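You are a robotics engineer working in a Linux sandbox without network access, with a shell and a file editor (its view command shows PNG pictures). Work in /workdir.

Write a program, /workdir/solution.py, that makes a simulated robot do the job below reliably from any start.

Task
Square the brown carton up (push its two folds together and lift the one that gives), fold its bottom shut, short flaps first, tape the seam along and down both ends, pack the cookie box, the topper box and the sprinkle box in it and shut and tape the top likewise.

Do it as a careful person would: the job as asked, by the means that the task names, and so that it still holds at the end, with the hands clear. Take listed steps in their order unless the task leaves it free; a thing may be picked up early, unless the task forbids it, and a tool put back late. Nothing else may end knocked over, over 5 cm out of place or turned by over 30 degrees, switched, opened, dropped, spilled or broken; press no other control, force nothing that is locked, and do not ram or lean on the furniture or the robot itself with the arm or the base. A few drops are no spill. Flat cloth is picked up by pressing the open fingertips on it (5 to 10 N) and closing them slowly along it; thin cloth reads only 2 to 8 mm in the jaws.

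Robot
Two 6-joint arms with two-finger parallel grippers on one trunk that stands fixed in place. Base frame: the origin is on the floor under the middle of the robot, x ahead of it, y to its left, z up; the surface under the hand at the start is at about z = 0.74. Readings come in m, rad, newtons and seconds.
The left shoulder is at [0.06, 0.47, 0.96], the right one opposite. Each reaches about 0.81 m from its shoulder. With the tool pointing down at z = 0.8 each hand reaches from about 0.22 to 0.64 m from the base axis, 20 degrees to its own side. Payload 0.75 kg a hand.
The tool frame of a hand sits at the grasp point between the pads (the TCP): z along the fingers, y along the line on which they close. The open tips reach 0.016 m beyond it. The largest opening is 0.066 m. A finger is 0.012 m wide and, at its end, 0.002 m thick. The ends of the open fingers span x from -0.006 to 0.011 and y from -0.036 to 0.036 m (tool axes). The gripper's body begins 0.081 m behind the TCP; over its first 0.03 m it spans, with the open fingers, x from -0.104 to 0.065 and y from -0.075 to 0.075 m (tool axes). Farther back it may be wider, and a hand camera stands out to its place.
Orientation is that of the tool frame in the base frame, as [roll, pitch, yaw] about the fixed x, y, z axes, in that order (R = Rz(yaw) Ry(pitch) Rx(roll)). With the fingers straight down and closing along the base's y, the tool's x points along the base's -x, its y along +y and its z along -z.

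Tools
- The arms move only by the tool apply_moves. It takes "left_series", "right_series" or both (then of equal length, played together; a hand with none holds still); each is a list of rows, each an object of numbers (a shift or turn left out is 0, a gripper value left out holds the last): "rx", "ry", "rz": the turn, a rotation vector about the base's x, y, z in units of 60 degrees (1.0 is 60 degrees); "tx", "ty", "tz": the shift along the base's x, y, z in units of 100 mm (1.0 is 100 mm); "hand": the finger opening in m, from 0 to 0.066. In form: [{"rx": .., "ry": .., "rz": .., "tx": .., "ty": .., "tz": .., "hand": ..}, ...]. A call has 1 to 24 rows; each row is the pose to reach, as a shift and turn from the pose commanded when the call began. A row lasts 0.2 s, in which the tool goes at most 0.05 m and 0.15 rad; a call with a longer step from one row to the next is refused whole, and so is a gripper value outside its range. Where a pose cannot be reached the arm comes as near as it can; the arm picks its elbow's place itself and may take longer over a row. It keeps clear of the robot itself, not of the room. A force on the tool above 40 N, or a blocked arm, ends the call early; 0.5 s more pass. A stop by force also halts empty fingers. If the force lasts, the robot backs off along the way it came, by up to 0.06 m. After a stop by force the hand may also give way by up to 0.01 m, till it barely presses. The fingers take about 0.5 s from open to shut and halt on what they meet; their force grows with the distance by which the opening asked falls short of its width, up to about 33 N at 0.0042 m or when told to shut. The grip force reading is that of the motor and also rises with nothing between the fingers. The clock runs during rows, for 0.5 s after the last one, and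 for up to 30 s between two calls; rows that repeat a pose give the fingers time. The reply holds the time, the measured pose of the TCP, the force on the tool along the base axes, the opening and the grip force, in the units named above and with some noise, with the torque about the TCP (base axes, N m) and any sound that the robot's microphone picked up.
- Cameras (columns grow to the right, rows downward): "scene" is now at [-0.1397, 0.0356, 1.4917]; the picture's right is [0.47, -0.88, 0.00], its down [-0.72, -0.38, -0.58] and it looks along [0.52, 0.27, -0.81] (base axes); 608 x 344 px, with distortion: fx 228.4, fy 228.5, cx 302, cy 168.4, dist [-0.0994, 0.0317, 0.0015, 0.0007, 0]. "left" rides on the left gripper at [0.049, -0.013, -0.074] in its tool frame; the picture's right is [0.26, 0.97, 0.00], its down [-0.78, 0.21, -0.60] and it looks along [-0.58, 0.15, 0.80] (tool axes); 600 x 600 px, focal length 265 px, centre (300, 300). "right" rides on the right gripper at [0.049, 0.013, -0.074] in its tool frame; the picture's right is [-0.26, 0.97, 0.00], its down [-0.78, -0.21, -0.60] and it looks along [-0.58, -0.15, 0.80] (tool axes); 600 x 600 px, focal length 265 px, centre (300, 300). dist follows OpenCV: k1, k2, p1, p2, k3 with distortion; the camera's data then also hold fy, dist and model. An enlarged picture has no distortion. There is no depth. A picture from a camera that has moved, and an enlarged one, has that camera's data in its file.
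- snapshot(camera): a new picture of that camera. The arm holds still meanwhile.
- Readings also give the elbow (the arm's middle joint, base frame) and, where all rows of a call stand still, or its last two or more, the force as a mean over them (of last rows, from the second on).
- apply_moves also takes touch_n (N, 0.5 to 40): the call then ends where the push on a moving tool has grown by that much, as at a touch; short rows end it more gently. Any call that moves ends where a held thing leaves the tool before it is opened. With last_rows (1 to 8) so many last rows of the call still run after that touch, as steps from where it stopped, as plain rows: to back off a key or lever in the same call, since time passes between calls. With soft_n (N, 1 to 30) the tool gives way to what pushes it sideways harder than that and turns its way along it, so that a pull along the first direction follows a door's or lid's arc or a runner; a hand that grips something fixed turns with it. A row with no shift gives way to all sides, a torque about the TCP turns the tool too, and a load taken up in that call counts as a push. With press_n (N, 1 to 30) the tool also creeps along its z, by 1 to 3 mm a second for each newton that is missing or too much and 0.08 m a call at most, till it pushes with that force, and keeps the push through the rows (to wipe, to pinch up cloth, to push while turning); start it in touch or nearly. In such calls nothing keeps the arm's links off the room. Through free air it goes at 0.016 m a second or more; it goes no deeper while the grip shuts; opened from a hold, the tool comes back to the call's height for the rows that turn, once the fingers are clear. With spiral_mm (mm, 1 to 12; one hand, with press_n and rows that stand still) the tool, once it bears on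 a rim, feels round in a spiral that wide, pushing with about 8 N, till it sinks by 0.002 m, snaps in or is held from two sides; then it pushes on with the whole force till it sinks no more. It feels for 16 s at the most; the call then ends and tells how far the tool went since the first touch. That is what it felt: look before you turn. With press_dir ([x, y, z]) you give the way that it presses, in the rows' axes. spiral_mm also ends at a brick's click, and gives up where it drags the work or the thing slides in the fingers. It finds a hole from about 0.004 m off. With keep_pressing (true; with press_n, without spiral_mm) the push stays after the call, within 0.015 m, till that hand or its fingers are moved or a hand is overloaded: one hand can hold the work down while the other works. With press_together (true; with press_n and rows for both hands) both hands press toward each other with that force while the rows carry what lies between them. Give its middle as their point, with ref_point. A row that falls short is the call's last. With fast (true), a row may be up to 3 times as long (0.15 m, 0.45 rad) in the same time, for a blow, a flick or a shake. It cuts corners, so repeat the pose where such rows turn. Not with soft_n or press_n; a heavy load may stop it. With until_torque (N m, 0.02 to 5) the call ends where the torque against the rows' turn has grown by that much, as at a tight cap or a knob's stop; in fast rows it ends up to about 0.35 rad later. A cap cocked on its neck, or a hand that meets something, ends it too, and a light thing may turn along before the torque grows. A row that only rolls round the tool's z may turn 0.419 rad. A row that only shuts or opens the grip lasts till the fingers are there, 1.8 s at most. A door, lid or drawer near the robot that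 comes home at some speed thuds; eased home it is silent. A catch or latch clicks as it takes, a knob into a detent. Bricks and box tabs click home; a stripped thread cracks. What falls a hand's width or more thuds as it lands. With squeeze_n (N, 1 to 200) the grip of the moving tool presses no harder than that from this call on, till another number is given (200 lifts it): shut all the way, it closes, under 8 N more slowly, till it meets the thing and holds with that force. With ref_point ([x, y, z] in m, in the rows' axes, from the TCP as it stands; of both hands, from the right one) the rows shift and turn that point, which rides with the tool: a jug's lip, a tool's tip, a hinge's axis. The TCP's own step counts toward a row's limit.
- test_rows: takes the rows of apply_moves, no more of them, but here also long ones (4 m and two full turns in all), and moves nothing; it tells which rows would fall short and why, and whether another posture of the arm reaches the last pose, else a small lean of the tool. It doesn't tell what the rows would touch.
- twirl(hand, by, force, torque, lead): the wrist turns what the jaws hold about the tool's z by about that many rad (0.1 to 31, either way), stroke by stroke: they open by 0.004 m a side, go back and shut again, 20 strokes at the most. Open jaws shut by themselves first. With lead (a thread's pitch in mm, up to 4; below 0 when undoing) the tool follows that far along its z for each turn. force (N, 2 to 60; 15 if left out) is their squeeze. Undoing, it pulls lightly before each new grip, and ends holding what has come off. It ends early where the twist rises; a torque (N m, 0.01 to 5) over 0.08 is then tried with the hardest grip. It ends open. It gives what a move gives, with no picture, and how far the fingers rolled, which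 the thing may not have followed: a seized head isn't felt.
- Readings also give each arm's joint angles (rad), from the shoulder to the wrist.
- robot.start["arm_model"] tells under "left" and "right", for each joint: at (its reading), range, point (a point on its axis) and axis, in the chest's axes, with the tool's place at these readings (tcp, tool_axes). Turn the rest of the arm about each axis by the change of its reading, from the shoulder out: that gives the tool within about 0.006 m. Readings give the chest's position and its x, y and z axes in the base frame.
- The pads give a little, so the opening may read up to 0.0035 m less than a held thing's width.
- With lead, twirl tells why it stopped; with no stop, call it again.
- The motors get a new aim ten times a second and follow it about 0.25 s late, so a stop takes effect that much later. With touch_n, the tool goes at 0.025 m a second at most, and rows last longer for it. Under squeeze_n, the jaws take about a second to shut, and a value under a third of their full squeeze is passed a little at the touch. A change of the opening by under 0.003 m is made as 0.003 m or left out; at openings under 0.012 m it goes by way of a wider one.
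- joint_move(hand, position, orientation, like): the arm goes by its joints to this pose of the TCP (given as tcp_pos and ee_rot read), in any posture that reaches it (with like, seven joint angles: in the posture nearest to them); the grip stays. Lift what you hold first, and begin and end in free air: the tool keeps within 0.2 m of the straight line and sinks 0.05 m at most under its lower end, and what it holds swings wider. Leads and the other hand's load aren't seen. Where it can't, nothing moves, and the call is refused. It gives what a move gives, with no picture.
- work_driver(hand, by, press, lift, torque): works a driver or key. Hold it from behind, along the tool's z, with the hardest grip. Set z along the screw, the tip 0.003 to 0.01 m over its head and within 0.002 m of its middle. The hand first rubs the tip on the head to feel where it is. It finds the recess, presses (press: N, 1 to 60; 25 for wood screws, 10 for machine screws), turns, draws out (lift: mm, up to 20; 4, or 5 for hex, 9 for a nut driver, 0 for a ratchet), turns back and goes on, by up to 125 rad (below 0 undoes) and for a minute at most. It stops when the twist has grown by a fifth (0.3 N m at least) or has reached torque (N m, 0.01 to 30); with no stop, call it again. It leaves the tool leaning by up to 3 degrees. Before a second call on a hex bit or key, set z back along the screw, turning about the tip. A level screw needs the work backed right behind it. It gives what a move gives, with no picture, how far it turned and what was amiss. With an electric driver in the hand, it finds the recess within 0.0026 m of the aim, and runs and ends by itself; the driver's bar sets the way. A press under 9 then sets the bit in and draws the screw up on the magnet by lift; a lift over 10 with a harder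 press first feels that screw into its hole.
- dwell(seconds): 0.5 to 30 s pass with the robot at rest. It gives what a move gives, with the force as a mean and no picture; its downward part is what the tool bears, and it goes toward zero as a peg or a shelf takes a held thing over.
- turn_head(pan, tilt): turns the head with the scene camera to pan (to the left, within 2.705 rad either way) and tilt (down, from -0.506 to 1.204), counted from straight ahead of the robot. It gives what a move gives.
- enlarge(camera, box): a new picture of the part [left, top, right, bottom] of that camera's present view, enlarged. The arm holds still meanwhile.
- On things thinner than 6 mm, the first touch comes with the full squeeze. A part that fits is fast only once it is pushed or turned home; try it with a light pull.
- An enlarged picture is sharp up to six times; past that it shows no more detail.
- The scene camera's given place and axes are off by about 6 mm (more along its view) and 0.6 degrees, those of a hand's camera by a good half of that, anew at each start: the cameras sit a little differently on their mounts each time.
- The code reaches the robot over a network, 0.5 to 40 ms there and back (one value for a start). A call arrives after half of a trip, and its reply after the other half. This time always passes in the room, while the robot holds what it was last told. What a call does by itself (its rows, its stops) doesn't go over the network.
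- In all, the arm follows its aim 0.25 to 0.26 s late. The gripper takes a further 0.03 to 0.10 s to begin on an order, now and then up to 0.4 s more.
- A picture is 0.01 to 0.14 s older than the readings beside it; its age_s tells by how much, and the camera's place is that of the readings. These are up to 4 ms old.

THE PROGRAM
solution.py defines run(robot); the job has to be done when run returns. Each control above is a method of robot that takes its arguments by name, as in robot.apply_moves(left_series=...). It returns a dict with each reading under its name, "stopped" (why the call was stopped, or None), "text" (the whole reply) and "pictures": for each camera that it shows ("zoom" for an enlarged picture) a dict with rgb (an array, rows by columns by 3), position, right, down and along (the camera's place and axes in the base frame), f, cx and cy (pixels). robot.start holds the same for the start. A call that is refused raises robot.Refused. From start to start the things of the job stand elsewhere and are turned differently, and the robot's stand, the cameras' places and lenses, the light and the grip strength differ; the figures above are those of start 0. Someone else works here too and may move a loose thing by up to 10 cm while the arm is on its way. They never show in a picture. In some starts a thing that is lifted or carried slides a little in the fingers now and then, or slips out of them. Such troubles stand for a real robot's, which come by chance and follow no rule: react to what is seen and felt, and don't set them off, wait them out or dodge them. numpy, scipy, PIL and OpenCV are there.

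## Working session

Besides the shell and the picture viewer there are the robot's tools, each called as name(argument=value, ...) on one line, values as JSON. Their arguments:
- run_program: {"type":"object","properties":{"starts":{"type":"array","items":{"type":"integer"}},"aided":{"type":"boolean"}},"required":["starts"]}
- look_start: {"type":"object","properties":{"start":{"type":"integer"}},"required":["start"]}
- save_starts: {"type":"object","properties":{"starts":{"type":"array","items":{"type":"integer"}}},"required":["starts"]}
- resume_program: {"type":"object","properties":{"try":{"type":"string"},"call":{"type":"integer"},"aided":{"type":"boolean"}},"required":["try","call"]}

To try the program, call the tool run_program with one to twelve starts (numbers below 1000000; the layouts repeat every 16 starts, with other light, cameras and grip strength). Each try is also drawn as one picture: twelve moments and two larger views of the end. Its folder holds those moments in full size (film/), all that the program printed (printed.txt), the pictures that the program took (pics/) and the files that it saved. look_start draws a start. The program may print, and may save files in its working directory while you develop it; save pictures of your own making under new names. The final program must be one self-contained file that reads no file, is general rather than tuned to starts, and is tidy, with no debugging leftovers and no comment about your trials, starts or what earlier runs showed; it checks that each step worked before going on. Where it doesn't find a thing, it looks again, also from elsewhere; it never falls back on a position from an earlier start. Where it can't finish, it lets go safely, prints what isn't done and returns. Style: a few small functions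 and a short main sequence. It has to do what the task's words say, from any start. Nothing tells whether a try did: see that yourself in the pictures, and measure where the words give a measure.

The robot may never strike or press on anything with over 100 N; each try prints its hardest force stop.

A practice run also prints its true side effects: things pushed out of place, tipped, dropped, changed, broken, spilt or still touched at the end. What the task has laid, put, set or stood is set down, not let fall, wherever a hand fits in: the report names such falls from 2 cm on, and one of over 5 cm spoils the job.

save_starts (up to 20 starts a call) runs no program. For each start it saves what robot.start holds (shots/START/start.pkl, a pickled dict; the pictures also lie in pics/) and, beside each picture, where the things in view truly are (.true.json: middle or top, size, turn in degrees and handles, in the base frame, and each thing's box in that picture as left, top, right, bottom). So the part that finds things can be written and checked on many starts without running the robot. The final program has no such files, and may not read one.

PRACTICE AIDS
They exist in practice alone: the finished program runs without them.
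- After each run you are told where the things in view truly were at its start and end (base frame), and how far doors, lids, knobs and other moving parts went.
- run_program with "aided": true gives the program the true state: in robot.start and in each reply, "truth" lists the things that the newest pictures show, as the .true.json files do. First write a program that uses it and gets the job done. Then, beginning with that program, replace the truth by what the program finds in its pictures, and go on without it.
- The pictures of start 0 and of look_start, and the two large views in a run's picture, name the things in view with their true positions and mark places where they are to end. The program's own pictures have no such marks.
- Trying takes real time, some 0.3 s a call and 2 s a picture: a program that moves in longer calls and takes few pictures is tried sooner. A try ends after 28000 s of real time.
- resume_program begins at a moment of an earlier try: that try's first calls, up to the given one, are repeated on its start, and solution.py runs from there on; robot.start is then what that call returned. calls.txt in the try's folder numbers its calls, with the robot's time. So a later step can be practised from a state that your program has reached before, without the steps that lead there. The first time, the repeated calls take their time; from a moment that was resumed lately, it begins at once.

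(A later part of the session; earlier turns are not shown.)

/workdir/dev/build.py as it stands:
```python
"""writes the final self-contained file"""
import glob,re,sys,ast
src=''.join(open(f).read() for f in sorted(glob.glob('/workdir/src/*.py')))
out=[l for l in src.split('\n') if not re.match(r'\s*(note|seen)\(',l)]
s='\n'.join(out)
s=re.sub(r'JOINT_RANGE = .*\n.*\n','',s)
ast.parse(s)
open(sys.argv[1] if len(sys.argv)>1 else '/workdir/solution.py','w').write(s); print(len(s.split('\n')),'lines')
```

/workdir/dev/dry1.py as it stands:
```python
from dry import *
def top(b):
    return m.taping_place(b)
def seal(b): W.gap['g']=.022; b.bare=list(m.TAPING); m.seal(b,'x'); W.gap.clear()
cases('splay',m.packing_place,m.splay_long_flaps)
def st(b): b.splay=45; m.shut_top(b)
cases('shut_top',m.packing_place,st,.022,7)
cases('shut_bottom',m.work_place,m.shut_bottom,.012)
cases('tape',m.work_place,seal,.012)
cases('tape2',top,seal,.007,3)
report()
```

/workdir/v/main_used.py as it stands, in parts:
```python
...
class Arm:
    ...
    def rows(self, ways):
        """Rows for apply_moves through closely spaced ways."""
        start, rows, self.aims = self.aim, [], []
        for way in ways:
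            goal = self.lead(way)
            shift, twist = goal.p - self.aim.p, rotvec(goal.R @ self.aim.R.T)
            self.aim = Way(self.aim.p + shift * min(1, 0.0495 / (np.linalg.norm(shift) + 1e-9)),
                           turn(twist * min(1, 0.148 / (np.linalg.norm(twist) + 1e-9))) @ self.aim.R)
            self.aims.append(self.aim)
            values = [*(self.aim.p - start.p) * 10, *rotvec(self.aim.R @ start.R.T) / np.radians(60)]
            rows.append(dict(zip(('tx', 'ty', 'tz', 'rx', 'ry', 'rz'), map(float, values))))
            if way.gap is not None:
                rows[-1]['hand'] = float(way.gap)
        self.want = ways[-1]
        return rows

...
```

View /workdir/v/b.png

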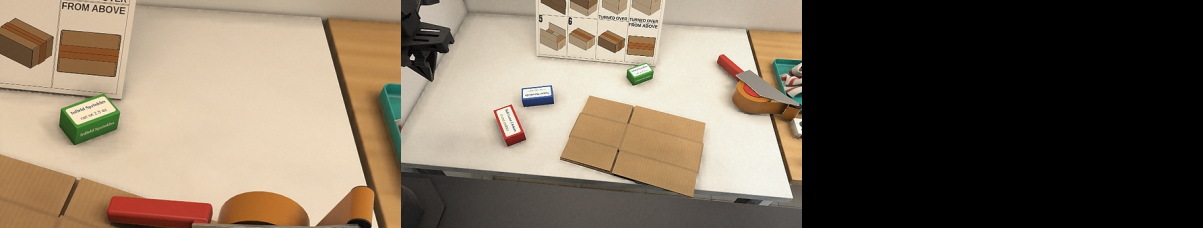

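```bash
cd /workdir; sed -i '33s/$/; m.carton_in=lambda v,c:c/' dev/dry.py; cd dev; python dry1.py | tail -12 | cut -c1-200; python build.py
```

```text
('shut_bottom', 'r wrist') 0.009 left shut (0.29, -0.21, 0.012, 0.012, -4) [ 0.323 -0.008  1.025]
('shut_top', 'r limit') 0.098 short shut (0.3, -0.333, 0.022, 0.022, 7) [0.502 0.042 0.82 ]
('shut_top', 'r wrist') 0.033  (0.3, -0.333, 0.022, 0.022, 7) [0.547 0.03  0.897]
('splay', 'l railtable') 0.001 inside (0.212, -0.276, 0, 0, 0) [0.396 0.147 0.847]
('tape', 'r wrist') 0.005 sighted (0.3, -0.333, 0.012, 0.012, 4) [ 0.695 -0.09   0.951]
('tape2', 'r limit') 0.083 sighted (0.29, -0.21, 0.007, 0.007, 3) [ 0.75  -0.165  0.877]
('tape2', 'r rail') -0.001 bear (0.216, -0.208, -0.007, 0.007, 0) [0.276 0.219 0.867]
('tape2', 'r railtable') 0.004 bear (0.212, -0.276, 0.007, 0.007, -3) [0.322 0.206 0.848]
('tape2', 'r wrist') 0.008 sighted (0.29, -0.21, 0.007, 0.007, -3) [0.289 0.264 0.93 ]
1784 lines
```

run_program(starts=[1000,1001,1002,1003,1004,1005,1006,1007,1008,1009,1010,1011], aided=false)

```text
start 1000: the program ran to its end; ended at 678 s after 396 calls; force stops 0; side effects: none; picture: runs/074_start1000/film.png
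truly, at the start (base frame, m): brown carton middle [0.423, 0.14, 0.742], turned -90.0 degrees; cookie box middle [0.437, 0.342, 0.759], turned 0.0 degrees; brown carton inside top [0.381, 0.14, 0.818], turned -90.0 degrees; topper box middle [0.613, 0.227, 0.757], turned -118.0 degrees; sprinkle box middle [0.621, -0.114, 0.758], turned -77.0 degrees; brown carton back bottom flap middle [0.337, -0.01, 0.751], turned to 0.0 degrees (shut 90.0, open 0.0); brown carton back wall middle [0.423, -0.01, 0.751], turned to 178.0 degrees (shut 90.0, open 0.0); brown carton back top flap middle [0.509, -0.01, 0.751], turned to 0.0 degrees (shut 90.0, open 0.0); brown carton front bottom flap middle [0.337, 0.14, 0.742], turned to 0.0 degrees (shut 90.0, open 0.0); brown carton left bottom flap middle [0.341, 0.175, 0.748], turned to 0.0 degrees (shut 90.0, open 0.0); brown carton left wall middle [0.423, 0.175, 0.748], turned to 2.0 degrees (shut 90.0, open 0.0); brown carton front top flap middle [0.509, 0.14, 0.742], turned to 0.0 degrees (shut 90.0, open 0.0); brown carton left top flap middle [0.505, 0.175, 0.748], turned to 0.0 degrees (shut 90.0, open 0.0); red tape gun middle [0.452, -0.321, 0.769], turned 10.0 degrees
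truly, at the end (base frame, m): brown carton middle [0.449, -0.093, 0.79], turned 134.0 degrees; cookie box middle [0.476, 0.002, 0.766], turned -136.0 degrees; topper box middle [0.525, -0.053, 0.763], turned 43.0 degrees; small dropper bottle middle [0.358, -0.529, 0.773], turned -115.0 degrees; small dropper bottle middle [0.398, -0.571, 0.773], turned -90.0 degrees; red tape gun middle [0.457, -0.328, 0.769], turned 9.0 degrees; small dropper bottle middle [0.358, -0.613, 0.773], turned -65.0 degrees; small dropper bottle middle [0.398, -0.655, 0.773], turned -115.0 degrees; small dropper bottle middle [0.358, -0.697, 0.773], turned -90.0 degrees; colour holder middle [0.468, -0.655, 0.753], turned -90.0 degrees; brown carton front top flap middle [0.477, -0.066, 0.838], turned to 89.9 degrees (shut 90.0, open 0.0); small dropper bottle middle [0.398, -0.739, 0.773], turned -65.0 degrees; brown carton left top flap middle [0.558, -0.092, 0.833], turned to 91.1 degrees (shut 90.0, open 0.0)
truly, parts that move: brown carton back bottom flap turns from 90 (shut) to 0 (open) degrees: 0 at the start, 0 to 90.5 on the way, 90 at the end; brown carton back wall turns from 90 (shut) to 0 (open) degrees: 178 at the start, 45 to 178 on the way, 88.9 at the end; brown carton back top flap turns from 90 (shut) to 0 (open) degrees: 0 at the start, -80.8 to 90.3 on the way, 90.1 at the end; brown carton front bottom flap turns from 90 (shut) to 0 (open) degrees: 0 at the start, -1 to 90.5 on the way, 90 at the end; brown carton left bottom flap turns from 90 (shut) to 0 (open) degrees: 0 at the start, -0.7 to 155.3 on the way, 89.7 at the end; brown carton left wall turns from 90 (shut) to 0 (open) degrees: 2 at the start, 2 to 135 on the way, 91.1 at the end; brown carton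 front top flap turns from 90 (shut) to 0 (open) degrees: 0 at the start, -92 to 90.4 on the way, 89.9 at the end; brown carton left top flap turns from 90 (shut) to 0 (open) degrees: 0 at the start, 0 to 151.5 on the way, 91.1 at the end
Trouble: stopped in row 5 (left hand): the held thing left the tool; the commanded pose is now the measured one
The carton is packed and taped.

start 1001: the program ran to its end; ended at 448 s after 219 calls; force stops 3, the hardest at 50 N; side effects: none; picture: runs/074_start1001/film.png
truly, at the start (base frame, m): brown carton middle [0.403, 0.156, 0.742], turned -79.0 degrees; cookie box middle [0.357, 0.359, 0.759], turned -105.0 degrees; brown carton inside top [0.362, 0.148, 0.818], turned -79.0 degrees; topper box middle [0.617, 0.263, 0.757], turned 78.0 degrees; sprinkle box middle [0.537, -0.159, 0.758], turned 6.0 degrees; brown carton back bottom flap middle [0.347, -0.008, 0.751], turned to 0.0 degrees (shut 90.0, open 0.0); brown carton left wall middle [0.397, 0.19, 0.748], turned to 2.0 degrees (shut 90.0, open 0.0); brown carton left top flap middle [0.478, 0.206, 0.748], turned to 0.0 degrees (shut 90.0, open 0.0); brown carton back wall middle [0.432, 0.009, 0.751], turned to 178.0 degrees (shut 90.0, open 0.0); brown carton left bottom flap middle [0.316, 0.174, 0.748], turned to 0.0 degrees (shut 90.0, open 0.0); brown carton front top flap middle [0.488, 0.172, 0.742], turned to 0.0 degrees (shut 90.0, open 0.0); brown carton front bottom flap middle [0.319, 0.139, 0.742], turned to 0.0 degrees (shut 90.0, open 0.0); brown carton back top flap middle [0.517, 0.025, 0.751], turned to 0.0 degrees (shut 90.0, open 0.0); red tape gun middle [0.456, -0.324, 0.769], turned 4.0 degrees
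truly, at the end (base frame, m): brown carton middle [0.34, -0.036, 0.864], turned -22.0 degrees; cookie box middle [0.513, 0.368, 0.759], turned -100.0 degrees; brown carton inside top [0.368, 0.035, 0.906], turned -22.0 degrees; topper box middle [0.588, 0.263, 0.757], turned 78.0 degrees; sprinkle box middle [0.533, -0.16, 0.758], turned 14.0 degrees; small dropper bottle middle [0.358, -0.529, 0.773], turned -115.0 degrees; small dropper bottle middle [0.398, -0.571, 0.773], turned -90.0 degrees; red tape gun middle [0.459, -0.33, 0.769], turned 6.0 degrees; small dropper bottle middle [0.358, -0.613, 0.773], turned -65.0 degrees; brown carton back bottom flap middle [0.391, 0.076, 0.935], turned to 53.3 degrees (shut 90.0, open 0.0); brown carton back wall middle [0.402, 0.104, 0.864], turned to 92.6 degrees (shut 90.0, open 0.0); brown carton left bottom flap middle [0.302, 0.06, 0.906], turned to 93.0 degrees (shut 90.0, open 0.0); brown carton left wall middle [0.267, 0.075, 0.864], turned to 87.4 degrees (shut 90.0, open 0.0); small dropper bottle middle [0.398, -0.655, 0.773], turned -115.0 degrees; small dropper bottle middle [0.358, -0.697, 0.773], turned -90.0 degrees; brown carton back top flap middle [0.402, 0.104, 0.778], turned to 1.1 degrees (shut 90.0, open 0.0)
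truly, parts that move: brown carton back bottom flap turns from 90 (shut) to 0 (open) degrees: 0 at the start, 0 to 90.4 on the way, 53.3 at the end; brown carton left wall turns from 90 (shut) to 0 (open) degrees: 2 at the start, 2 to 135 on the way, 87.4 at the end; brown carton left top flap turns from 90 (shut) to 0 (open) degrees: 0 at the start, 0 to 0 on the way, -0 at the end; brown carton back wall turns from 90 (shut) to 0 (open) degrees: 178 at the start, 45 to 178 on the way, 92.6 at the end; brown carton left bottom flap turns from 90 (shut) to 0 (open) degrees: 0 at the start, -2.1 to 154.8 on the way, 93 at the end; brown carton front top flap turns from 90 (shut) to 0 (open) degrees: 0 at the start, -7.3 to 3.4 on the way, -0 at the end; brown carton front bottom flap turns from 90 (shut) to 0 (open) degrees: 0 at the start, -0.4 to 90.5 on the way, 53.3 at the end; brown carton back top flap turns from 90 (shut) to 0 (open) degrees: 0 at the start, -1.5 to 10.5 on the way, 1.1 at the end
Trouble: stopped in row 13 (right hand): the held thing left the tool; the commanded pose is now the measured one
Trouble: stopped in row 7 (right hand): the force on the tool passed its limit at 50 N (the readings are from after the stop); the commanded pose is now the measured one
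Trouble: stopped in row 7 (right hand): the force on the tool passed its limit at 43 N (the readings are from after the stop); the commanded pose is now the measured one
Trouble: stopped in row 3 (right hand): the force on the tool passed its limit at 41 N (the readings are from after the stop); the commanded pose is now the measured one
Trouble: the roller finds nothing to bear on
Not done: tape the bottom; put the gun down; lay the carton on its end; stand it on its bottom; spread the long top flaps; pack the cookie box; pack the topper box; pack the sprinkle box; fold the top flaps; slide the carton out; tape the top; put the gun back

start 1002: the program ran to its end; ended at 744 s after 418 calls; force stops 0; side effects: none; picture: runs/074_start1002/film.png
truly, at the start (base frame, m): brown carton middle [0.392, 0.167, 0.742], turned 1.0 degrees; cookie box middle [0.548, 0.383, 0.759], turned -126.0 degrees; brown carton inside top [0.392, 0.125, 0.818], turned 1.0 degrees; topper box middle [0.391, 0.394, 0.757], turned -60.0 degrees; sprinkle box middle [0.55, -0.141, 0.758], turned 77.0 degrees; brown carton left bottom flap middle [0.357, 0.084, 0.748], turned to 0.0 degrees (shut 90.0, open 0.0); brown carton front bottom flap middle [0.392, 0.081, 0.742], turned to 0.1 degrees (shut 90.0, open 0.0); brown carton left top flap middle [0.356, 0.249, 0.748], turned to 0.0 degrees (shut 90.0, open 0.0); brown carton front top flap middle [0.391, 0.253, 0.742], turned to 0.0 degrees (shut 90.0, open 0.0); brown carton left wall middle [0.357, 0.167, 0.748], turned to 2.0 degrees (shut 90.0, open 0.0); brown carton back top flap middle [0.541, 0.255, 0.751], turned to 0.0 degrees (shut 90.0, open 0.0); brown carton back bottom flap middle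 [0.542, 0.082, 0.751], turned to 0.0 degrees (shut 90.0, open 0.0); brown carton back wall middle [0.542, 0.168, 0.751], turned to 178.0 degrees (shut 90.0, open 0.0); red tape gun middle [0.445, -0.319, 0.769], turned 0.0 degrees
truly, at the end (base frame, m): brown carton middle [0.444, -0.096, 0.79], turned 131.0 degrees; cookie box middle [0.473, -0.013, 0.766], turned 40.0 degrees; topper box middle [0.523, -0.062, 0.763], turned -141.0 degrees; small dropper bottle middle [0.358, -0.529, 0.773], turned -115.0 degrees; red tape gun middle [0.441, -0.327, 0.769], turned 0.0 degrees; small dropper bottle middle [0.398, -0.571, 0.773], turned -90.0 degrees; small dropper bottle middle [0.358, -0.613, 0.773], turned -65.0 degrees; small dropper bottle middle [0.398, -0.655, 0.773], turned -115.0 degrees; small dropper bottle middle [0.358, -0.697, 0.773], turned -90.0 degrees; colour holder middle [0.468, -0.655, 0.753], turned -90.0 degrees; brown carton front top flap middle [0.473, -0.071, 0.838], turned to 90.1 degrees (shut 90.0, open 0.0); small dropper bottle middle [0.398, -0.739, 0.773], turned -65.0 degrees; brown carton left top flap middle [0.553, -0.103, 0.834], turned to 90.2 degrees (shut 90.0, open 0.0)
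truly, parts that move: brown carton left bottom flap turns from 90 (shut) to 0 (open) degrees: 0 at the start, -0.8 to 155.5 on the way, 89.7 at the end; brown carton front bottom flap turns from 90 (shut) to 0 (open) degrees: 0.1 at the start, -0.8 to 90.4 on the way, 90 at the end; brown carton left top flap turns from 90 (shut) to 0 (open) degrees: 0 at the start, 0 to 150 on the way, 90.2 at the end; brown carton front top flap turns from 90 (shut) to 0 (open) degrees: 0 at the start, -92.2 to 90.5 on the way, 90.1 at the end; brown carton left wall turns from 90 (shut) to 0 (open) degrees: 2 at the start, 2 to 135 on the way, 92 at the end; brown carton back top flap turns from 90 (shut) to 0 (open) degrees: 0 at the start, -80.7 to 90.3 on the way, 90.3 at the end; brown carton back bottom flap turns from 90 (shut) to 0 (open) degrees: 0 at the start, 0 to 90.4 on the way, 90 at the end; brown carton back wall turns from 90 (shut) to 0 (open) degrees: 178 at the start, 45 to 178 on the way, 88 at the end
The carton is packed and taped.

start 1003: the program ran to its end; ended at 645 s after 365 calls; force stops 0; side effects: none; picture: runs/074_start1003/film.png
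truly, at the start (base frame, m): brown carton middle [0.423, 0.14, 0.742], turned -90.0 degrees; cookie box middle [0.619, 0.215, 0.759], turned -132.0 degrees; brown carton inside top [0.381, 0.14, 0.818], turned -90.0 degrees; topper box middle [0.625, 0.426, 0.757], turned 88.0 degrees; sprinkle box middle [0.505, -0.179, 0.758], turned 169.0 degrees; brown carton back bottom flap middle [0.337, -0.01, 0.751], turned to 0.0 degrees (shut 90.0, open 0.0); brown carton back wall middle [0.423, -0.01, 0.751], turned to 178.0 degrees (shut 90.0, open 0.0); brown carton back top flap middle [0.509, -0.01, 0.751], turned to 0.0 degrees (shut 90.0, open 0.0); brown carton front bottom flap middle [0.337, 0.14, 0.742], turned to 0.0 degrees (shut 90.0, open 0.0); brown carton left bottom flap middle [0.341, 0.175, 0.748], turned to 0.0 degrees (shut 90.0, open 0.0); brown carton left wall middle [0.423, 0.175, 0.748], turned to 2.0 degrees (shut 90.0, open 0.0); brown carton front top flap middle [0.509, 0.14, 0.742], turned to 0.0 degrees (shut 90.0, open 0.0); brown carton left top flap middle [0.505, 0.175, 0.748], turned to 0.0 degrees (shut 90.0, open 0.0); red tape gun middle [0.452, -0.321, 0.769], turned 10.0 degrees
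truly, at the end (base frame, m): brown carton middle [0.45, -0.095, 0.79], turned 132.0 degrees; cookie box middle [0.477, -0.004, 0.766], turned -137.0 degrees; topper box middle [0.523, -0.057, 0.763], turned 41.0 degrees; small dropper bottle middle [0.358, -0.529, 0.773], turned -115.0 degrees; red tape gun middle [0.454, -0.328, 0.769], turned 9.0 degrees; small dropper bottle middle [0.398, -0.571, 0.773], turned -90.0 degrees; small dropper bottle middle [0.358, -0.613, 0.773], turned -65.0 degrees; small dropper bottle middle [0.398, -0.655, 0.773], turned -115.0 degrees; small dropper bottle middle [0.358, -0.697, 0.773], turned -90.0 degrees; colour holder middle [0.468, -0.655, 0.753], turned -90.0 degrees; brown carton front top flap middle [0.478, -0.069, 0.838], turned to 90.0 degrees (shut 90.0, open 0.0); small dropper bottle middle [0.398, -0.739, 0.773], turned -65.0 degrees; brown carton left top flap middle [0.558, -0.098, 0.834], turned to 90.3 degrees (shut 90.0, open 0.0)
truly, parts that move: brown carton back bottom flap turns from 90 (shut) to 0 (open) degrees: 0 at the start, -1.1 to 90.5 on the way, 90 at the end; brown carton back wall turns from 90 (shut) to 0 (open) degrees: 178 at the start, 45 to 178 on the way, 88.9 at the end; brown carton back top flap turns from 90 (shut) to 0 (open) degrees: 0 at the start, -80.3 to 90.3 on the way, 90.3 at the end; brown carton front bottom flap turns from 90 (shut) to 0 (open) degrees: 0 at the start, -0.4 to 90.5 on the way, 90 at the end; brown carton left bottom flap turns from 90 (shut) to 0 (open) degrees: 0 at the start, -1.7 to 155.5 on the way, 89.7 at the end; brown carton left wall turns from 90 (shut) to 0 (open) degrees: 2 at the start, 2 to 135 on the way, 91.1 at the end; brown carton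 front top flap turns from 90 (shut) to 0 (open) degrees: 0 at the start, -93 to 90.4 on the way, 90 at the end; brown carton left top flap turns from 90 (shut) to 0 (open) degrees: 0 at the start, 0 to 150.3 on the way, 90.3 at the end
The carton is packed and taped.

start 1004: the program ran to its end; ended at 663 s after 372 calls; force stops 0; side effects: none; picture: runs/074_start1004/film.png
truly, at the start (base frame, m): cookie box middle [0.378, 0.411, 0.759], turned -59.0 degrees; brown carton inside top [0.441, 0.164, 0.818], turned -118.0 degrees; topper box middle [0.621, 0.363, 0.757], turned -39.0 degrees; sprinkle box middle [0.548, -0.12, 0.758], turned 45.0 degrees; brown carton back wall middle [0.409, 0.012, 0.751], turned to 178.0 degrees (shut 90.0, open 0.0); brown carton back bottom flap middle [0.333, 0.052, 0.751], turned to 0.0 degrees (shut 90.0, open 0.0); brown carton back top flap middle [0.486, -0.028, 0.751], turned to 0.0 degrees (shut 90.0, open 0.0); brown carton left bottom flap middle [0.422, 0.214, 0.748], turned to 0.0 degrees (shut 90.0, open 0.0); brown carton front bottom flap middle [0.402, 0.184, 0.742], turned to 0.0 degrees (shut 90.0, open 0.0); red tape gun middle [0.438, -0.314, 0.769], turned 18.0 degrees; brown carton left wall middle [0.495, 0.176, 0.748], turned to 2.0 degrees (shut 90.0, open 0.0); brown carton front top flap middle [0.555, 0.105, 0.742], turned to 0.0 degrees (shut 90.0, open 0.0); brown carton left top flap middle [0.568, 0.138, 0.748], turned to 0.0 degrees (shut 90.0, open 0.0)
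truly, at the end (base frame, m): brown carton middle [0.451, -0.106, 0.79], turned 132.0 degrees; cookie box middle [0.476, -0.012, 0.766], turned -138.0 degrees; topper box middle [0.526, -0.062, 0.763], turned -139.0 degrees; small dropper bottle middle [0.358, -0.529, 0.773], turned -115.0 degrees; red tape gun middle [0.444, -0.323, 0.769], turned 17.0 degrees; small dropper bottle middle [0.398, -0.571, 0.773], turned -90.0 degrees; small dropper bottle middle [0.358, -0.613, 0.773], turned -65.0 degrees; small dropper bottle middle [0.398, -0.655, 0.773], turned -115.0 degrees; small dropper bottle middle [0.358, -0.697, 0.773], turned -90.0 degrees; colour holder middle [0.468, -0.655, 0.753], turned -90.0 degrees; brown carton front top flap middle [0.479, -0.08, 0.838], turned to 90.2 degrees (shut 90.0, open 0.0); small dropper bottle middle [0.398, -0.739, 0.773], turned -65.0 degrees; brown carton left top flap middle [0.558, -0.109, 0.834], turned to 90.2 degrees (shut 90.0, open 0.0)
truly, parts that move: brown carton back wall turns from 90 (shut) to 0 (open) degrees: 178 at the start, 45 to 178 on the way, 89.4 at the end; brown carton back bottom flap turns from 90 (shut) to 0 (open) degrees: 0 at the start, 0 to 90.5 on the way, 90 at the end; brown carton back top flap turns from 90 (shut) to 0 (open) degrees: 0 at the start, -81.8 to 90.3 on the way, 90.3 at the end; brown carton left bottom flap turns from 90 (shut) to 0 (open) degrees: 0 at the start, -1.8 to 155.6 on the way, 89.7 at the end; brown carton front bottom flap turns from 90 (shut) to 0 (open) degrees: 0 at the start, -1.2 to 90.5 on the way, 90 at the end; brown carton left wall turns from 90 (shut) to 0 (open) degrees: 2 at the start, 2 to 135 on the way, 90.6 at the end; brown carton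 front top flap turns from 90 (shut) to 0 (open) degrees: 0 at the start, -90.9 to 90.3 on the way, 90.2 at the end; brown carton left top flap turns from 90 (shut) to 0 (open) degrees: 0 at the start, 0 to 150 on the way, 90.2 at the end
The carton is packed and taped.

start 1005: the program ran to its end; ended at 679 s after 372 calls; force stops 0; side effects: none; picture: runs/074_start1005/film.png
truly, at the start (base frame, m): brown carton middle [0.324, 0.243, 0.742], turned -80.0 degrees; cookie box middle [0.449, 0.414, 0.759], turned 170.0 degrees; brown carton inside top [0.282, 0.236, 0.818], turned -80.0 degrees; topper box middle [0.596, 0.278, 0.757], turned 12.0 degrees; sprinkle box middle [0.572, -0.066, 0.758], turned -8.0 degrees; brown carton back bottom flap middle [0.265, 0.08, 0.751], turned to 0.0 degrees (shut 90.0, open 0.0); brown carton back wall middle [0.35, 0.096, 0.751], turned to 178.0 degrees (shut 90.0, open 0.0); brown carton back top flap middle [0.435, 0.111, 0.751], turned to 0.0 degrees (shut 90.0, open 0.0); brown carton front bottom flap middle [0.239, 0.228, 0.742], turned to 0.0 degrees (shut 90.0, open 0.0); brown carton left bottom flap middle [0.236, 0.263, 0.748], turned to 0.0 degrees (shut 90.0, open 0.0); brown carton left wall middle [0.317, 0.278, 0.748], turned to 2.0 degrees (shut 90.0, open 0.0); brown carton front top flap middle [0.409, 0.258, 0.742], turned to 0.0 degrees (shut 90.0, open 0.0); red tape gun middle [0.412, -0.208, 0.769], turned 0.0 degrees; brown carton left top flap middle [0.399, 0.292, 0.748], turned to 0.0 degrees (shut 90.0, open 0.0)
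truly, at the end (base frame, m): brown carton middle [0.455, -0.073, 0.79], turned 137.0 degrees; cookie box middle [0.472, 0.017, 0.766], turned 44.0 degrees; topper box middle [0.527, -0.028, 0.763], turned -135.0 degrees; small dropper bottle middle [0.308, -0.429, 0.773], turned -115.0 degrees; small dropper bottle middle [0.348, -0.471, 0.773], turned -90.0 degrees; small dropper bottle middle [0.308, -0.513, 0.773], turned -65.0 degrees; small dropper bottle middle [0.348, -0.555, 0.773], turned -115.0 degrees; small dropper bottle middle [0.308, -0.597, 0.773], turned -90.0 degrees; colour holder middle [0.418, -0.555, 0.753], turned -90.0 degrees; red tape gun middle [0.417, -0.218, 0.769], turned -2.0 degrees; small dropper bottle middle [0.348, -0.639, 0.773], turned -65.0 degrees; small dropper bottle middle [0.308, -0.681, 0.773], turned -115.0 degrees; striped tea towel middle [0.607, -0.546, 0.767], its own corners [[0.62, -0.404, 0.766], [0.542, -0.546, 0.745], [0.688, -0.648, 0.747], [0.677, -0.562, 0.745]], 20% lying open; towel tray middle [0.593, -0.555, 0.752], turned -90.0 degrees; brown carton right wall middle [0.426, 0.06, 0.79], turned to 90.0 degrees (shut 90.0, open 0.0); brown carton front top flap middle [0.481, -0.045, 0.838], turned to 90.2 degrees (shut 90.0, open 0.0)
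truly, parts that move: brown carton back bottom flap turns from 90 (shut) to 0 (open) degrees: 0 at the start, 0 to 90.5 on the way, 90 at the end; brown carton back wall turns from 90 (shut) to 0 (open) degrees: 178 at the start, 45 to 178 on the way, 90 at the end; brown carton back top flap turns from 90 (shut) to 0 (open) degrees: 0 at the start, -80.7 to 90.3 on the way, 90.3 at the end; brown carton front bottom flap turns from 90 (shut) to 0 (open) degrees: 0 at the start, -0.4 to 90.6 on the way, 90 at the end; brown carton left bottom flap turns from 90 (shut) to 0 (open) degrees: 0 at the start, -2.8 to 154.9 on the way, 89.7 at the end; brown carton left wall turns from 90 (shut) to 0 (open) degrees: 2 at the start, 2 to 135 on the way, 90 at the end; brown carton front top flap turns from 90 (shut) to 0 (open) degrees: 0 at the start, -93.5 to 90.4 on the way, 90.2 at the end; brown carton left top flap turns from 90 (shut) to 0 (open) degrees: 0 at the start, 0 to 151.5 on the way, 91.2 at the end
The carton is packed and taped.

start 1006: the program ran to its end; ended at 743 s after 423 calls; force stops 1, the hardest at 40 N; side effects: none; picture: runs/074_start1006/film.png
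truly, at the start (base frame, m): brown carton middle [0.388, 0.118, 0.742], turned -49.0 degrees; cookie box middle [0.324, 0.354, 0.759], turned 106.0 degrees; brown carton inside top [0.356, 0.091, 0.818], turned -49.0 degrees; topper box middle [0.671, 0.388, 0.757], turned -119.0 degrees; sprinkle box middle [0.681, -0.229, 0.758], turned 101.0 degrees; brown carton back bottom flap middle [0.42, -0.052, 0.751], turned to 0.0 degrees (shut 90.0, open 0.0); brown carton front bottom flap middle [0.322, 0.062, 0.742], turned to 0.0 degrees (shut 90.0, open 0.0); brown carton left bottom flap middle [0.302, 0.091, 0.748], turned to 0.0 degrees (shut 90.0, open 0.0); brown carton back wall middle [0.485, 0.005, 0.751], turned to 178.0 degrees (shut 90.0, open 0.0); brown carton left top flap middle [0.427, 0.198, 0.748], turned to 0.0 degrees (shut 90.0, open 0.0); brown carton left wall middle [0.365, 0.145, 0.748], turned to 2.0 degrees (shut 90.0, open 0.0); brown carton front top flap middle [0.453, 0.174, 0.742], turned to 0.0 degrees (shut 90.0, open 0.0); red tape gun middle [0.396, -0.309, 0.769], turned 25.0 degrees; brown carton back top flap middle [0.551, 0.061, 0.751], turned to 0.0 degrees (shut 90.0, open 0.0); carton leaflet middle [0.743, 0.068, 0.873], turned -86.0 degrees
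truly, at the end (base frame, m): brown carton middle [0.441, -0.102, 0.79], turned 134.0 degrees; cookie box middle [0.463, -0.01, 0.766], turned 43.0 degrees; topper box middle [0.513, -0.057, 0.763], turned 43.0 degrees; sprinkle box middle [0.468, -0.016, 0.803], turned 45.0 degrees; small dropper bottle middle [0.308, -0.529, 0.773], turned -115.0 degrees; red tape gun middle [0.394, -0.315, 0.769], turned 22.0 degrees; small dropper bottle middle [0.348, -0.571, 0.773], turned -90.0 degrees; small dropper bottle middle [0.308, -0.613, 0.773], turned -65.0 degrees; small dropper bottle middle [0.348, -0.655, 0.773], turned -115.0 degrees; small dropper bottle middle [0.308, -0.697, 0.773], turned -90.0 degrees; colour holder middle [0.418, -0.655, 0.753], turned -90.0 degrees; brown carton front top flap middle [0.469, -0.075, 0.841], turned to 86.1 degrees (shut 90.0, open 0.0); small dropper bottle middle [0.348, -0.739, 0.773], turned -65.0 degrees; brown carton left top flap middle [0.548, -0.1, 0.834], turned to 90.9 degrees (shut 90.0, open 0.0)
truly, parts that move: brown carton back bottom flap turns from 90 (shut) to 0 (open) degrees: 0 at the start, 0 to 90.6 on the way, 90 at the end; brown carton front bottom flap turns from 90 (shut) to 0 (open) degrees: 0 at the start, -1.9 to 90.5 on the way, 90 at the end; brown carton left bottom flap turns from 90 (shut) to 0 (open) degrees: 0 at the start, -1.7 to 155.2 on the way, 89.7 at the end; brown carton back wall turns from 90 (shut) to 0 (open) degrees: 178 at the start, 45 to 178 on the way, 90.2 at the end; brown carton left top flap turns from 90 (shut) to 0 (open) degrees: 0 at the start, 0 to 151.3 on the way, 90.9 at the end; brown carton left wall turns from 90 (shut) to 0 (open) degrees: 2 at the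 start, 2 to 135 on the way, 89.8 at the end; brown carton front top flap turns from 90 (shut) to 0 (open) degrees: 0 at the start, -90.1 to 90.3 on the way, 86.1 at the end; brown carton back top flap turns from 90 (shut) to 0 (open) degrees: 0 at the start, -80.8 to 90.3 on the way, 86.3 at the end
Trouble: stopped in row 2 (right hand): the force on the tool passed its limit at 40 N (the readings are from after the stop); the commanded pose is now the measured one
The carton is packed and taped.

start 1007: the program ran to its end; ended at 678 s after 375 calls; force stops 0; side effects: none; picture: runs/074_start1007/film.png
truly, at the start (base frame, m): brown carton middle [0.444, 0.106, 0.742], turned -83.0 degrees; cookie box middle [0.398, 0.349, 0.759], turned 34.0 degrees; brown carton inside top [0.402, 0.101, 0.818], turned -83.0 degrees; topper box middle [0.6, 0.415, 0.757], turned 54.0 degrees; sprinkle box middle [0.659, -0.224, 0.758], turned 99.0 degrees; brown carton back bottom flap middle [0.376, -0.053, 0.751], turned to 0.0 degrees (shut 90.0, open 0.0); brown carton back wall middle [0.462, -0.043, 0.751], turned to 178.0 degrees (shut 90.0, open 0.0); brown carton left wall middle [0.439, 0.141, 0.748], turned to 2.0 degrees (shut 90.0, open 0.0); brown carton left top flap middle [0.521, 0.151, 0.748], turned to 0.0 degrees (shut 90.0, open 0.0); brown carton front bottom flap middle [0.358, 0.095, 0.742], turned to 0.0 degrees (shut 90.0, open 0.0); brown carton left bottom flap middle [0.357, 0.131, 0.748], turned to 0.0 degrees (shut 90.0, open 0.0); brown carton back top flap middle [0.548, -0.032, 0.751], turned to 0.0 degrees (shut 90.0, open 0.0); brown carton front top flap middle [0.529, 0.117, 0.742], turned to 0.0 degrees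 (shut 90.0, open 0.0); red tape gun middle [0.451, -0.331, 0.769], turned 11.0 degrees; carton leaflet middle [0.758, 0.075, 0.873], turned -78.0 degrees
truly, at the end (base frame, m): brown carton middle [0.452, -0.107, 0.79], turned 132.0 degrees; cookie box middle [0.47, -0.015, 0.766], turned -138.0 degrees; topper box middle [0.517, -0.069, 0.762], turned -138.0 degrees; small dropper bottle middle [0.358, -0.529, 0.773], turned -115.0 degrees; red tape gun middle [0.454, -0.34, 0.769], turned 10.0 degrees; small dropper bottle middle [0.398, -0.571, 0.773], turned -90.0 degrees; small dropper bottle middle [0.358, -0.613, 0.773], turned -65.0 degrees; small dropper bottle middle [0.398, -0.655, 0.773], turned -115.0 degrees; small dropper bottle middle [0.358, -0.697, 0.773], turned -90.0 degrees; colour holder middle [0.468, -0.655, 0.753], turned -90.0 degrees; brown carton front top flap middle [0.48, -0.081, 0.838], turned to 90.2 degrees (shut 90.0, open 0.0); brown carton left top flap middle [0.559, -0.11, 0.833], turned to 91.1 degrees (shut 90.0, open 0.0); small dropper bottle middle [0.398, -0.739, 0.773], turned -65.0 degrees
truly, parts that move: brown carton back bottom flap turns from 90 (shut) to 0 (open) degrees: 0 at the start, 0 to 90.6 on the way, 90 at the end; brown carton back wall turns from 90 (shut) to 0 (open) degrees: 178 at the start, 45 to 178 on the way, 89.5 at the end; brown carton left wall turns from 90 (shut) to 0 (open) degrees: 2 at the start, 2 to 135 on the way, 90.5 at the end; brown carton left top flap turns from 90 (shut) to 0 (open) degrees: 0 at the start, 0 to 151.4 on the way, 91.1 at the end; brown carton front bottom flap turns from 90 (shut) to 0 (open) degrees: 0 at the start, -0.7 to 90.5 on the way, 90 at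 the end; brown carton left bottom flap turns from 90 (shut) to 0 (open) degrees: 0 at the start, -0.8 to 155.2 on the way, 89.7 at the end; brown carton back top flap turns from 90 (shut) to 0 (open) degrees: 0 at the start, -81.2 to 90.3 on the way, 90.3 at the end; brown carton front top flap turns from 90 (shut) to 0 (open) degrees: 0 at the start, -92.1 to 90.4 on the way, 90.2 at the end
The carton is packed and taped.

start 1008: the program ran to its end; ended at 661 s after 369 calls; force stops 0; side effects: none; picture: runs/074_start1008/film.png
truly, at the start (base frame, m): brown carton middle [0.351, 0.137, 0.742], turned -71.0 degrees; cookie box middle [0.591, 0.167, 0.759], turned 154.0 degrees; brown carton inside top [0.312, 0.124, 0.818], turned -71.0 degrees; topper box middle [0.59, 0.387, 0.757], turned -179.0 degrees; sprinkle box middle [0.588, -0.134, 0.758], turned 13.0 degrees; brown carton back bottom flap middle [0.319, -0.033, 0.751], turned to 0.0 degrees (shut 90.0, open 0.0); brown carton back wall middle [0.4, -0.005, 0.751], turned to 178.0 degrees (shut 90.0, open 0.0); brown carton left top flap middle [0.418, 0.197, 0.748], turned to 0.0 degrees (shut 90.0, open 0.0); brown carton left wall middle [0.34, 0.17, 0.748], turned to 2.0 degrees (shut 90.0, open 0.0); brown carton front top flap middle [0.433, 0.165, 0.742], turned to 0.0 degrees (shut 90.0, open 0.0); brown carton back top flap middle [0.482, 0.024, 0.751], turned to 0.0 degrees (shut 90.0, open 0.0); brown carton left bottom flap middle [0.262, 0.144, 0.748], turned to 0.0 degrees (shut 90.0, open 0.0); brown carton front bottom flap middle [0.27, 0.109, 0.742], turned to 0.0 degrees (shut 90.0, open 0.0); red tape gun middle [0.468, -0.303, 0.769], turned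 20.0 degrees
truly, at the end (base frame, m): brown carton middle [0.452, -0.097, 0.79], turned 134.0 degrees; cookie box middle [0.474, -0.005, 0.766], turned 44.0 degrees; topper box middle [0.522, -0.056, 0.763], turned 43.0 degrees; small dropper bottle middle [0.308, -0.529, 0.773], turned -115.0 degrees; small dropper bottle middle [0.348, -0.571, 0.773], turned -90.0 degrees; small dropper bottle middle [0.308, -0.613, 0.773], turned -65.0 degrees; red tape gun middle [0.474, -0.308, 0.769], turned 19.0 degrees; small dropper bottle middle [0.348, -0.655, 0.773], turned -115.0 degrees; colour holder middle [0.418, -0.655, 0.753], turned -90.0 degrees; small dropper bottle middle [0.308, -0.697, 0.773], turned -90.0 degrees; brown carton front top flap middle [0.479, -0.07, 0.838], turned to 90.2 degrees (shut 90.0, open 0.0); small dropper bottle middle [0.348, -0.739, 0.773], turned -65.0 degrees; brown carton left top flap middle [0.561, -0.097, 0.834], turned to 90.4 degrees (shut 90.0, open 0.0)
truly, parts that move: brown carton back bottom flap turns from 90 (shut) to 0 (open) degrees: 0 at the start, 0 to 90.5 on the way, 90 at the end; brown carton back wall turns from 90 (shut) to 0 (open) degrees: 178 at the start, 45 to 178 on the way, 88.6 at the end; brown carton left top flap turns from 90 (shut) to 0 (open) degrees: 0 at the start, 0 to 150.3 on the way, 90.4 at the end; brown carton left wall turns from 90 (shut) to 0 (open) degrees: 2 at the start, 2 to 135 on the way, 91.4 at the end; brown carton front top flap turns from 90 (shut) to 0 (open) degrees: 0 at the start, -91.5 to 90.4 on the way, 90.2 at the end; brown carton back top flap turns from 90 (shut) to 0 (open) degrees: 0 at the start, -80.2 to 90.3 on the way, 90.3 at the end; brown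 carton left bottom flap turns from 90 (shut) to 0 (open) degrees: 0 at the start, -0.9 to 155.3 on the way, 89.7 at the end; brown carton front bottom flap turns from 90 (shut) to 0 (open) degrees: 0 at the start, -0.7 to 90.5 on the way, 90 at the end
The carton is packed and taped.

start 1009: the program ran to its end; ended at 745 s after 411 calls; force stops 0; side effects: none; picture: runs/074_start1009/film.png
truly, at the start (base frame, m): brown carton middle [0.411, 0.215, 0.742], turned -117.0 degrees; cookie box middle [0.343, 0.423, 0.759], turned 58.0 degrees; brown carton inside top [0.374, 0.234, 0.818], turned -117.0 degrees; topper box middle [0.607, 0.373, 0.757], turned -74.0 degrees; sprinkle box middle [0.494, -0.097, 0.758], turned 51.0 degrees; brown carton back wall middle [0.343, 0.082, 0.751], turned to 178.0 degrees (shut 90.0, open 0.0); brown carton back bottom flap middle [0.266, 0.121, 0.751], turned to 0.0 degrees (shut 90.0, open 0.0); brown carton left bottom flap middle [0.354, 0.284, 0.748], turned to 0.0 degrees (shut 90.0, open 0.0); brown carton back top flap middle [0.42, 0.042, 0.751], turned to 0.0 degrees (shut 90.0, open 0.0); brown carton front bottom flap middle [0.334, 0.254, 0.742], turned to 0.0 degrees (shut 90.0, open 0.0); brown carton left wall middle [0.427, 0.246, 0.748], turned to 2.0 degrees (shut 90.0, open 0.0); brown carton left top flap middle [0.5, 0.209, 0.748], turned to 0.0 degrees (shut 90.0, open 0.0); brown carton front top flap middle [0.488, 0.176, 0.742], turned to 0.0 degrees (shut 90.0, open 0.0); red tape gun middle [0.466, -0.264, 0.769], turned 9.0 degrees
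truly, at the end (base frame, m): brown carton middle [0.452, -0.095, 0.79], turned 134.0 degrees; cookie box middle [0.474, -0.005, 0.766], turned -138.0 degrees; topper box middle [0.524, -0.054, 0.763], turned -138.0 degrees; small dropper bottle middle [0.308, -0.479, 0.773], turned -115.0 degrees; small dropper bottle middle [0.348, -0.521, 0.773], turned -90.0 degrees; small dropper bottle middle [0.308, -0.563, 0.773], turned -65.0 degrees; small dropper bottle middle [0.348, -0.605, 0.773], turned -115.0 degrees; red tape gun middle [0.472, -0.277, 0.769], turned 8.0 degrees; small dropper bottle middle [0.308, -0.647, 0.773], turned -90.0 degrees; colour holder middle [0.418, -0.605, 0.753], turned -90.0 degrees; small dropper bottle middle [0.348, -0.689, 0.773], turned -65.0 degrees; small dropper bottle middle [0.308, -0.731, 0.773], turned -115.0 degrees; brown carton front top flap middle [0.479, -0.069, 0.838], turned to 90.1 degrees (shut 90.0, open 0.0); brown carton left top flap middle [0.56, -0.096, 0.833], turned to 91.2 degrees (shut 90.0, open 0.0)
truly, parts that move: brown carton back wall turns from 90 (shut) to 0 (open) degrees: 178 at the start, 45 to 178 on the way, 89 at the end; brown carton back bottom flap turns from 90 (shut) to 0 (open) degrees: 0 at the start, 0 to 90.5 on the way, 90 at the end; brown carton left bottom flap turns from 90 (shut) to 0 (open) degrees: 0 at the start, -1.4 to 155.4 on the way, 89.7 at the end; brown carton back top flap turns from 90 (shut) to 0 (open) degrees: 0 at the start, -81 to 90.3 on the way, 90.3 at the end; brown carton front bottom flap turns from 90 (shut) to 0 (open) degrees: 0 at the start, -0.9 to 90.5 on the way, 90 at the end; brown carton left wall turns from 90 (shut) to 0 (open) degrees: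 2 at the start, 2 to 135 on the way, 91 at the end; brown carton left top flap turns from 90 (shut) to 0 (open) degrees: 0 at the start, 0 to 151.6 on the way, 91.2 at the end; brown carton front top flap turns from 90 (shut) to 0 (open) degrees: 0 at the start, -93.7 to 90.5 on the way, 90.1 at the end
The carton is packed and taped.

start 1010: the program ran to its end; ended at 710 s after 385 calls; force stops 0; side effects: none; picture: runs/074_start1010/film.png
truly, at the start (base frame, m): cookie box middle [0.42, 0.376, 0.759], turned -104.0 degrees; brown carton inside top [0.41, 0.152, 0.818], turned -96.0 degrees; topper box middle [0.707, 0.406, 0.757], turned 91.0 degrees; sprinkle box middle [0.695, -0.283, 0.758], turned 101.0 degrees; brown carton back bottom flap middle [0.35, 0.007, 0.751], turned to 0.0 degrees (shut 90.0, open 0.0); brown carton back wall middle [0.436, -0.002, 0.751], turned to 178.0 degrees (shut 90.0, open 0.0); brown carton back top flap middle [0.521, -0.011, 0.751], turned to 0.0 degrees (shut 90.0, open 0.0); brown carton front bottom flap middle [0.366, 0.156, 0.742], turned to 0.0 degrees (shut 90.0, open 0.0); brown carton left bottom flap middle [0.374, 0.191, 0.748], turned to 0.0 degrees (shut 90.0, open 0.0); red tape gun middle [0.448, -0.285, 0.769], turned 10.0 degrees; brown carton left wall middle [0.456, 0.182, 0.748], turned to 2.0 degrees (shut 90.0, open 0.0); brown carton front top flap middle [0.538, 0.138, 0.742], turned to 0.0 degrees (shut 90.0, open 0.0); brown carton left top flap middle [0.538, 0.173, 0.748], turned to 0.0 degrees (shut 90.0, open 0.0)
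truly, at the end (base frame, m): brown carton middle [0.438, -0.102, 0.79], turned 132.0 degrees; cookie box middle [0.465, -0.011, 0.766], turned -139.0 degrees; topper box middle [0.513, -0.063, 0.763], turned 42.0 degrees; small dropper bottle middle [0.358, -0.529, 0.773], turned -115.0 degrees; small dropper bottle middle [0.398, -0.571, 0.773], turned -90.0 degrees; red tape gun middle [0.452, -0.295, 0.769], turned 7.0 degrees; small dropper bottle middle [0.358, -0.613, 0.773], turned -65.0 degrees; small dropper bottle middle [0.398, -0.655, 0.773], turned -115.0 degrees; small dropper bottle middle [0.358, -0.697, 0.773], turned -90.0 degrees; colour holder middle [0.468, -0.655, 0.753], turned -90.0 degrees; brown carton front top flap middle [0.466, -0.077, 0.838], turned to 90.2 degrees (shut 90.0, open 0.0); brown carton left top flap middle [0.545, -0.106, 0.833], turned to 91.6 degrees (shut 90.0, open 0.0); small dropper bottle middle [0.398, -0.739, 0.773], turned -65.0 degrees
truly, parts that move: brown carton back bottom flap turns from 90 (shut) to 0 (open) degrees: 0 at the start, 0 to 90.6 on the way, 90 at the end; brown carton back wall turns from 90 (shut) to 0 (open) degrees: 178 at the start, 45 to 178 on the way, 89.8 at the end; brown carton back top flap turns from 90 (shut) to 0 (open) degrees: 0 at the start, -82.1 to 90.3 on the way, 90.3 at the end; brown carton front bottom flap turns from 90 (shut) to 0 (open) degrees: 0 at the start, -0.5 to 90.6 on the way, 90 at the end; brown carton left bottom flap turns from 90 (shut) to 0 (open) degrees: 0 at the start, -2.7 to 154.8 on the way, 89.7 at the end; brown carton left wall turns from 90 (shut) to 0 (open) degrees: 2 at the start, 2 to 135 on the way, 90.2 at the end; brown carton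 front top flap turns from 90 (shut) to 0 (open) degrees: 0 at the start, -92.3 to 90.4 on the way, 90.2 at the end; brown carton left top flap turns from 90 (shut) to 0 (open) degrees: 0 at the start, 0 to 152.3 on the way, 91.6 at the end
The carton is packed and taped.

start 1011: the program ran to its end; ended at 684 s after 378 calls; force stops 0; side effects: none; picture: runs/074_start1011/film.png
truly, at the start (base frame, m): brown carton middle [0.387, 0.044, 0.742], turned -95.0 degrees; cookie box middle [0.31, 0.327, 0.759], turned -99.0 degrees; brown carton inside top [0.345, 0.048, 0.818], turned -95.0 degrees; topper box middle [0.507, 0.229, 0.757], turned 64.0 degrees; sprinkle box middle [0.57, -0.108, 0.758], turned 128.0 degrees; brown carton back wall middle [0.374, -0.105, 0.751], turned to 178.0 degrees (shut 90.0, open 0.0); brown carton back bottom flap middle [0.288, -0.098, 0.751], turned to 0.0 degrees (shut 90.0, open 0.0); brown carton back top flap middle [0.46, -0.113, 0.751], turned to 0.0 degrees (shut 90.0, open 0.0); brown carton front bottom flap middle [0.301, 0.052, 0.742], turned to 0.0 degrees (shut 90.0, open 0.0); brown carton left wall middle [0.39, 0.079, 0.748], turned to 2.0 degrees (shut 90.0, open 0.0); brown carton left bottom flap middle [0.308, 0.086, 0.748], turned to 0.0 degrees (shut 90.0, open 0.0); red tape gun middle [0.42, -0.284, 0.769], turned -1.0 degrees; brown carton front top flap middle [0.473, 0.036, 0.742], turned to 0.0 degrees (shut 90.0, open 0.0); brown carton left top flap middle [0.473, 0.072, 0.748], turned to 0.0 degrees (shut 90.0, open 0.0); carton leaflet middle [0.74, 0.124, 0.873], turned -91.0 degrees
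truly, at the end (base frame, m): brown carton middle [0.449, -0.102, 0.79], turned 134.0 degrees; cookie box middle [0.47, -0.008, 0.766], turned -135.0 degrees; topper box middle [0.519, -0.061, 0.763], turned -136.0 degrees; small dropper bottle middle [0.308, -0.529, 0.773], turned -115.0 degrees; small dropper bottle middle [0.348, -0.571, 0.773], turned -90.0 degrees; red tape gun middle [0.421, -0.296, 0.769], turned -3.0 degrees; small dropper bottle middle [0.308, -0.613, 0.773], turned -65.0 degrees; small dropper bottle middle [0.348, -0.655, 0.773], turned -115.0 degrees; small dropper bottle middle [0.308, -0.697, 0.773], turned -90.0 degrees; colour holder middle [0.418, -0.655, 0.753], turned -90.0 degrees; brown carton front top flap middle [0.477, -0.075, 0.838], turned to 89.7 degrees (shut 90.0, open 0.0); small dropper bottle middle [0.348, -0.739, 0.773], turned -65.0 degrees; brown carton left top flap middle [0.555, -0.102, 0.833], turned to 91.8 degrees (shut 90.0, open 0.0)
truly, parts that move: brown carton back wall turns from 90 (shut) to 0 (open) degrees: 178 at the start, 45 to 178 on the way, 90.1 at the end; brown carton back bottom flap turns from 90 (shut) to 0 (open) degrees: 0 at the start, -0.3 to 90.6 on the way, 90 at the end; brown carton back top flap turns from 90 (shut) to 0 (open) degrees: 0 at the start, -81.4 to 90.3 on the way, 90.1 at the end; brown carton front bottom flap turns from 90 (shut) to 0 (open) degrees: 0 at the start, -0.5 to 90.6 on the way, 90 at the end; brown carton left wall turns from 90 (shut) to 0 (open) degrees: 2 at the start, 2 to 135 on the way, 89.9 at the end; brown carton left bottom flap turns from 90 (shut) to 0 (open) degrees: 0 at the start, -1.1 to 155.3 on the way, 89.7 at the end; brown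 carton front top flap turns from 90 (shut) to 0 (open) degrees: 0 at the start, -92.5 to 90.4 on the way, 89.7 at the end; brown carton left top flap turns from 90 (shut) to 0 (open) degrees: 0 at the start, 0 to 152.6 on the way, 91.8 at the end
The carton is packed and taped.
```

```bash
cd /workdir; ls runs/074_start1001 ; ls runs/074_start1001/pics | tr '\n' ' '; echo; sed -n '125,222p' runs/074_start1001/calls.txt | cut -c1-150 | awk '{printf "%s | ", $0} END {print ""}' | sed 's/apply_moves/am/g' | cut -c1-5000
```

```text
calls.txt
film
film.png
pics
printed.txt
solution.py
000_left.json 000_left.png 000_right.json 000_right.png 000_scene.json 000_scene.png 002_scene.json 002_scene.png 005_zoom.json 005_zoom.png 008_zoom.json 008_zoom.png 010_zoom.json 010_zoom.png 012_zoom.json 012_zoom.png 015_zoom.json 015_zoom.png 017_zoom.json 017_zoom.png 020_zoom.json 020_zoom.png 023_left.json 023_left.png 024_right.json 024_right.png 026_zoom.json 026_zoom.png 034_zoom.json 034_zoom.png 041_zoom.json 041_zoom.png 049_zoom.json 049_zoom.png 056_zoom.json 056_zoom.png 080_zoom.json 080_zoom.png 081_zoom.json 081_zoom.png 092_zoom.json 092_zoom.png 093_zoom.json 093_zoom.png 102_zoom.json 102_zoom.png 111_zoom.json 111_zoom.png 128_zoom.json 128_zoom.png 130_zoom.json 130_zoom.png 135_zoom.json 135_zoom.png 143_zoom.json 143_zoom.png 145_zoom.json 145_zoom.png 156_zoom.json 156_zoom.png 167_zoom.json 167_zoom.png 175_zoom.json 175_zoom.png 177_zoom.json 177_zoom.png 185_zoom.json 185_zoom.png 187_zoom.json 187_zoom.png 195_zoom.json 195_zoom.png 204_zoom.json 204_zoom.png 206_zoom.json 206_zoom.png 219_zoom.json 219_zoom.png 224_zoom.json 224_zoom.png 234_zoom.json 234_zoom.png 
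125 231.8 s am | 126 233.9 s am | 127 233.9 s enlarge | 128 248.1 s am | 129 250.1 s am | 130 253.0 s am | 131 258.3 s am | 132 260.9 s am | 133 262.1 s am | 134 263.2 s am | 135 265.3 s am | 136 265.4 s enlarge | 137 282.2 s am | 138 284.1 s am | 139 285.3 s am | 140 286.2 s am | 141 287.3 s am | 142 289.9 s am | 143 289.9 s enlarge | 144 291.0 s am | 145 291.0 s enlarge | 146 308.3 s am | 147 310.4 s am | 148 311.5 s am | 149 312.5 s am | 150 313.6 s am | 151 316.5 s am | 152 316.5 s enlarge | 153 317.6 s am | 154 317.6 s enlarge | 155 332.0 s am | 156 332.9 s am | 157 335.4 s am | 158 337.0 s am | 159 338.6 s am | 160 339.3 s am | 161 339.3 s enlarge | 162 343.6 s am | 163 345.6 s am | 164 346.5 s am | 165 347.6 s am | 166 348.6 s am | 167 349.9 s am | 168 352.8 s am | 169 352.9 s enlarge | 170 355.6 s am | 171 355.6 s enlarge | 172 361.8 s am | 173 363.3 s am | 174 365.3 s am | 175 368.2 s am | 176 373.6 s am | 177 377.7 s am | 178 383.0 s am | 179 384.9 s am | 180 386.3 s am | 181 387.4 s am | 182 388.9 s am | 183 389.0 s enlarge | 184 391.1 s am | 185 395.4 s joint_move | 186 396.4 s am | 187 396.4 s enlarge | 188 398.7 s am | 189 400.1 s am | 190 403.2 s am | 191 405.7 s am | 192 407.6 s am | 193 409.7 s am | 194 410.4 s am | 195 411.2 s am | 196 411.9 s am | 197 411.9 s enlarge | 198 414.3 s am | 199 416.9 s am | 200 417.6 s am | 201 418.5 s am | 202 419.3 s am | 203 420.2 s am | 204 421.1 s am | 205 422.0 s am | 206 423.0 s am | 207 424.1 s am | 208 428.8 s am | 209 432.4 s am | 210 433.7 s am | 211 434.8 s am | 212 438.9 s joint_move | 213 440.2 s am | 214 441.6 s am | 215 442.9 s am | 216 443.6 s am | 217 444.5 s am | 218 445.2 s am | 219 447.8 s am | 
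```

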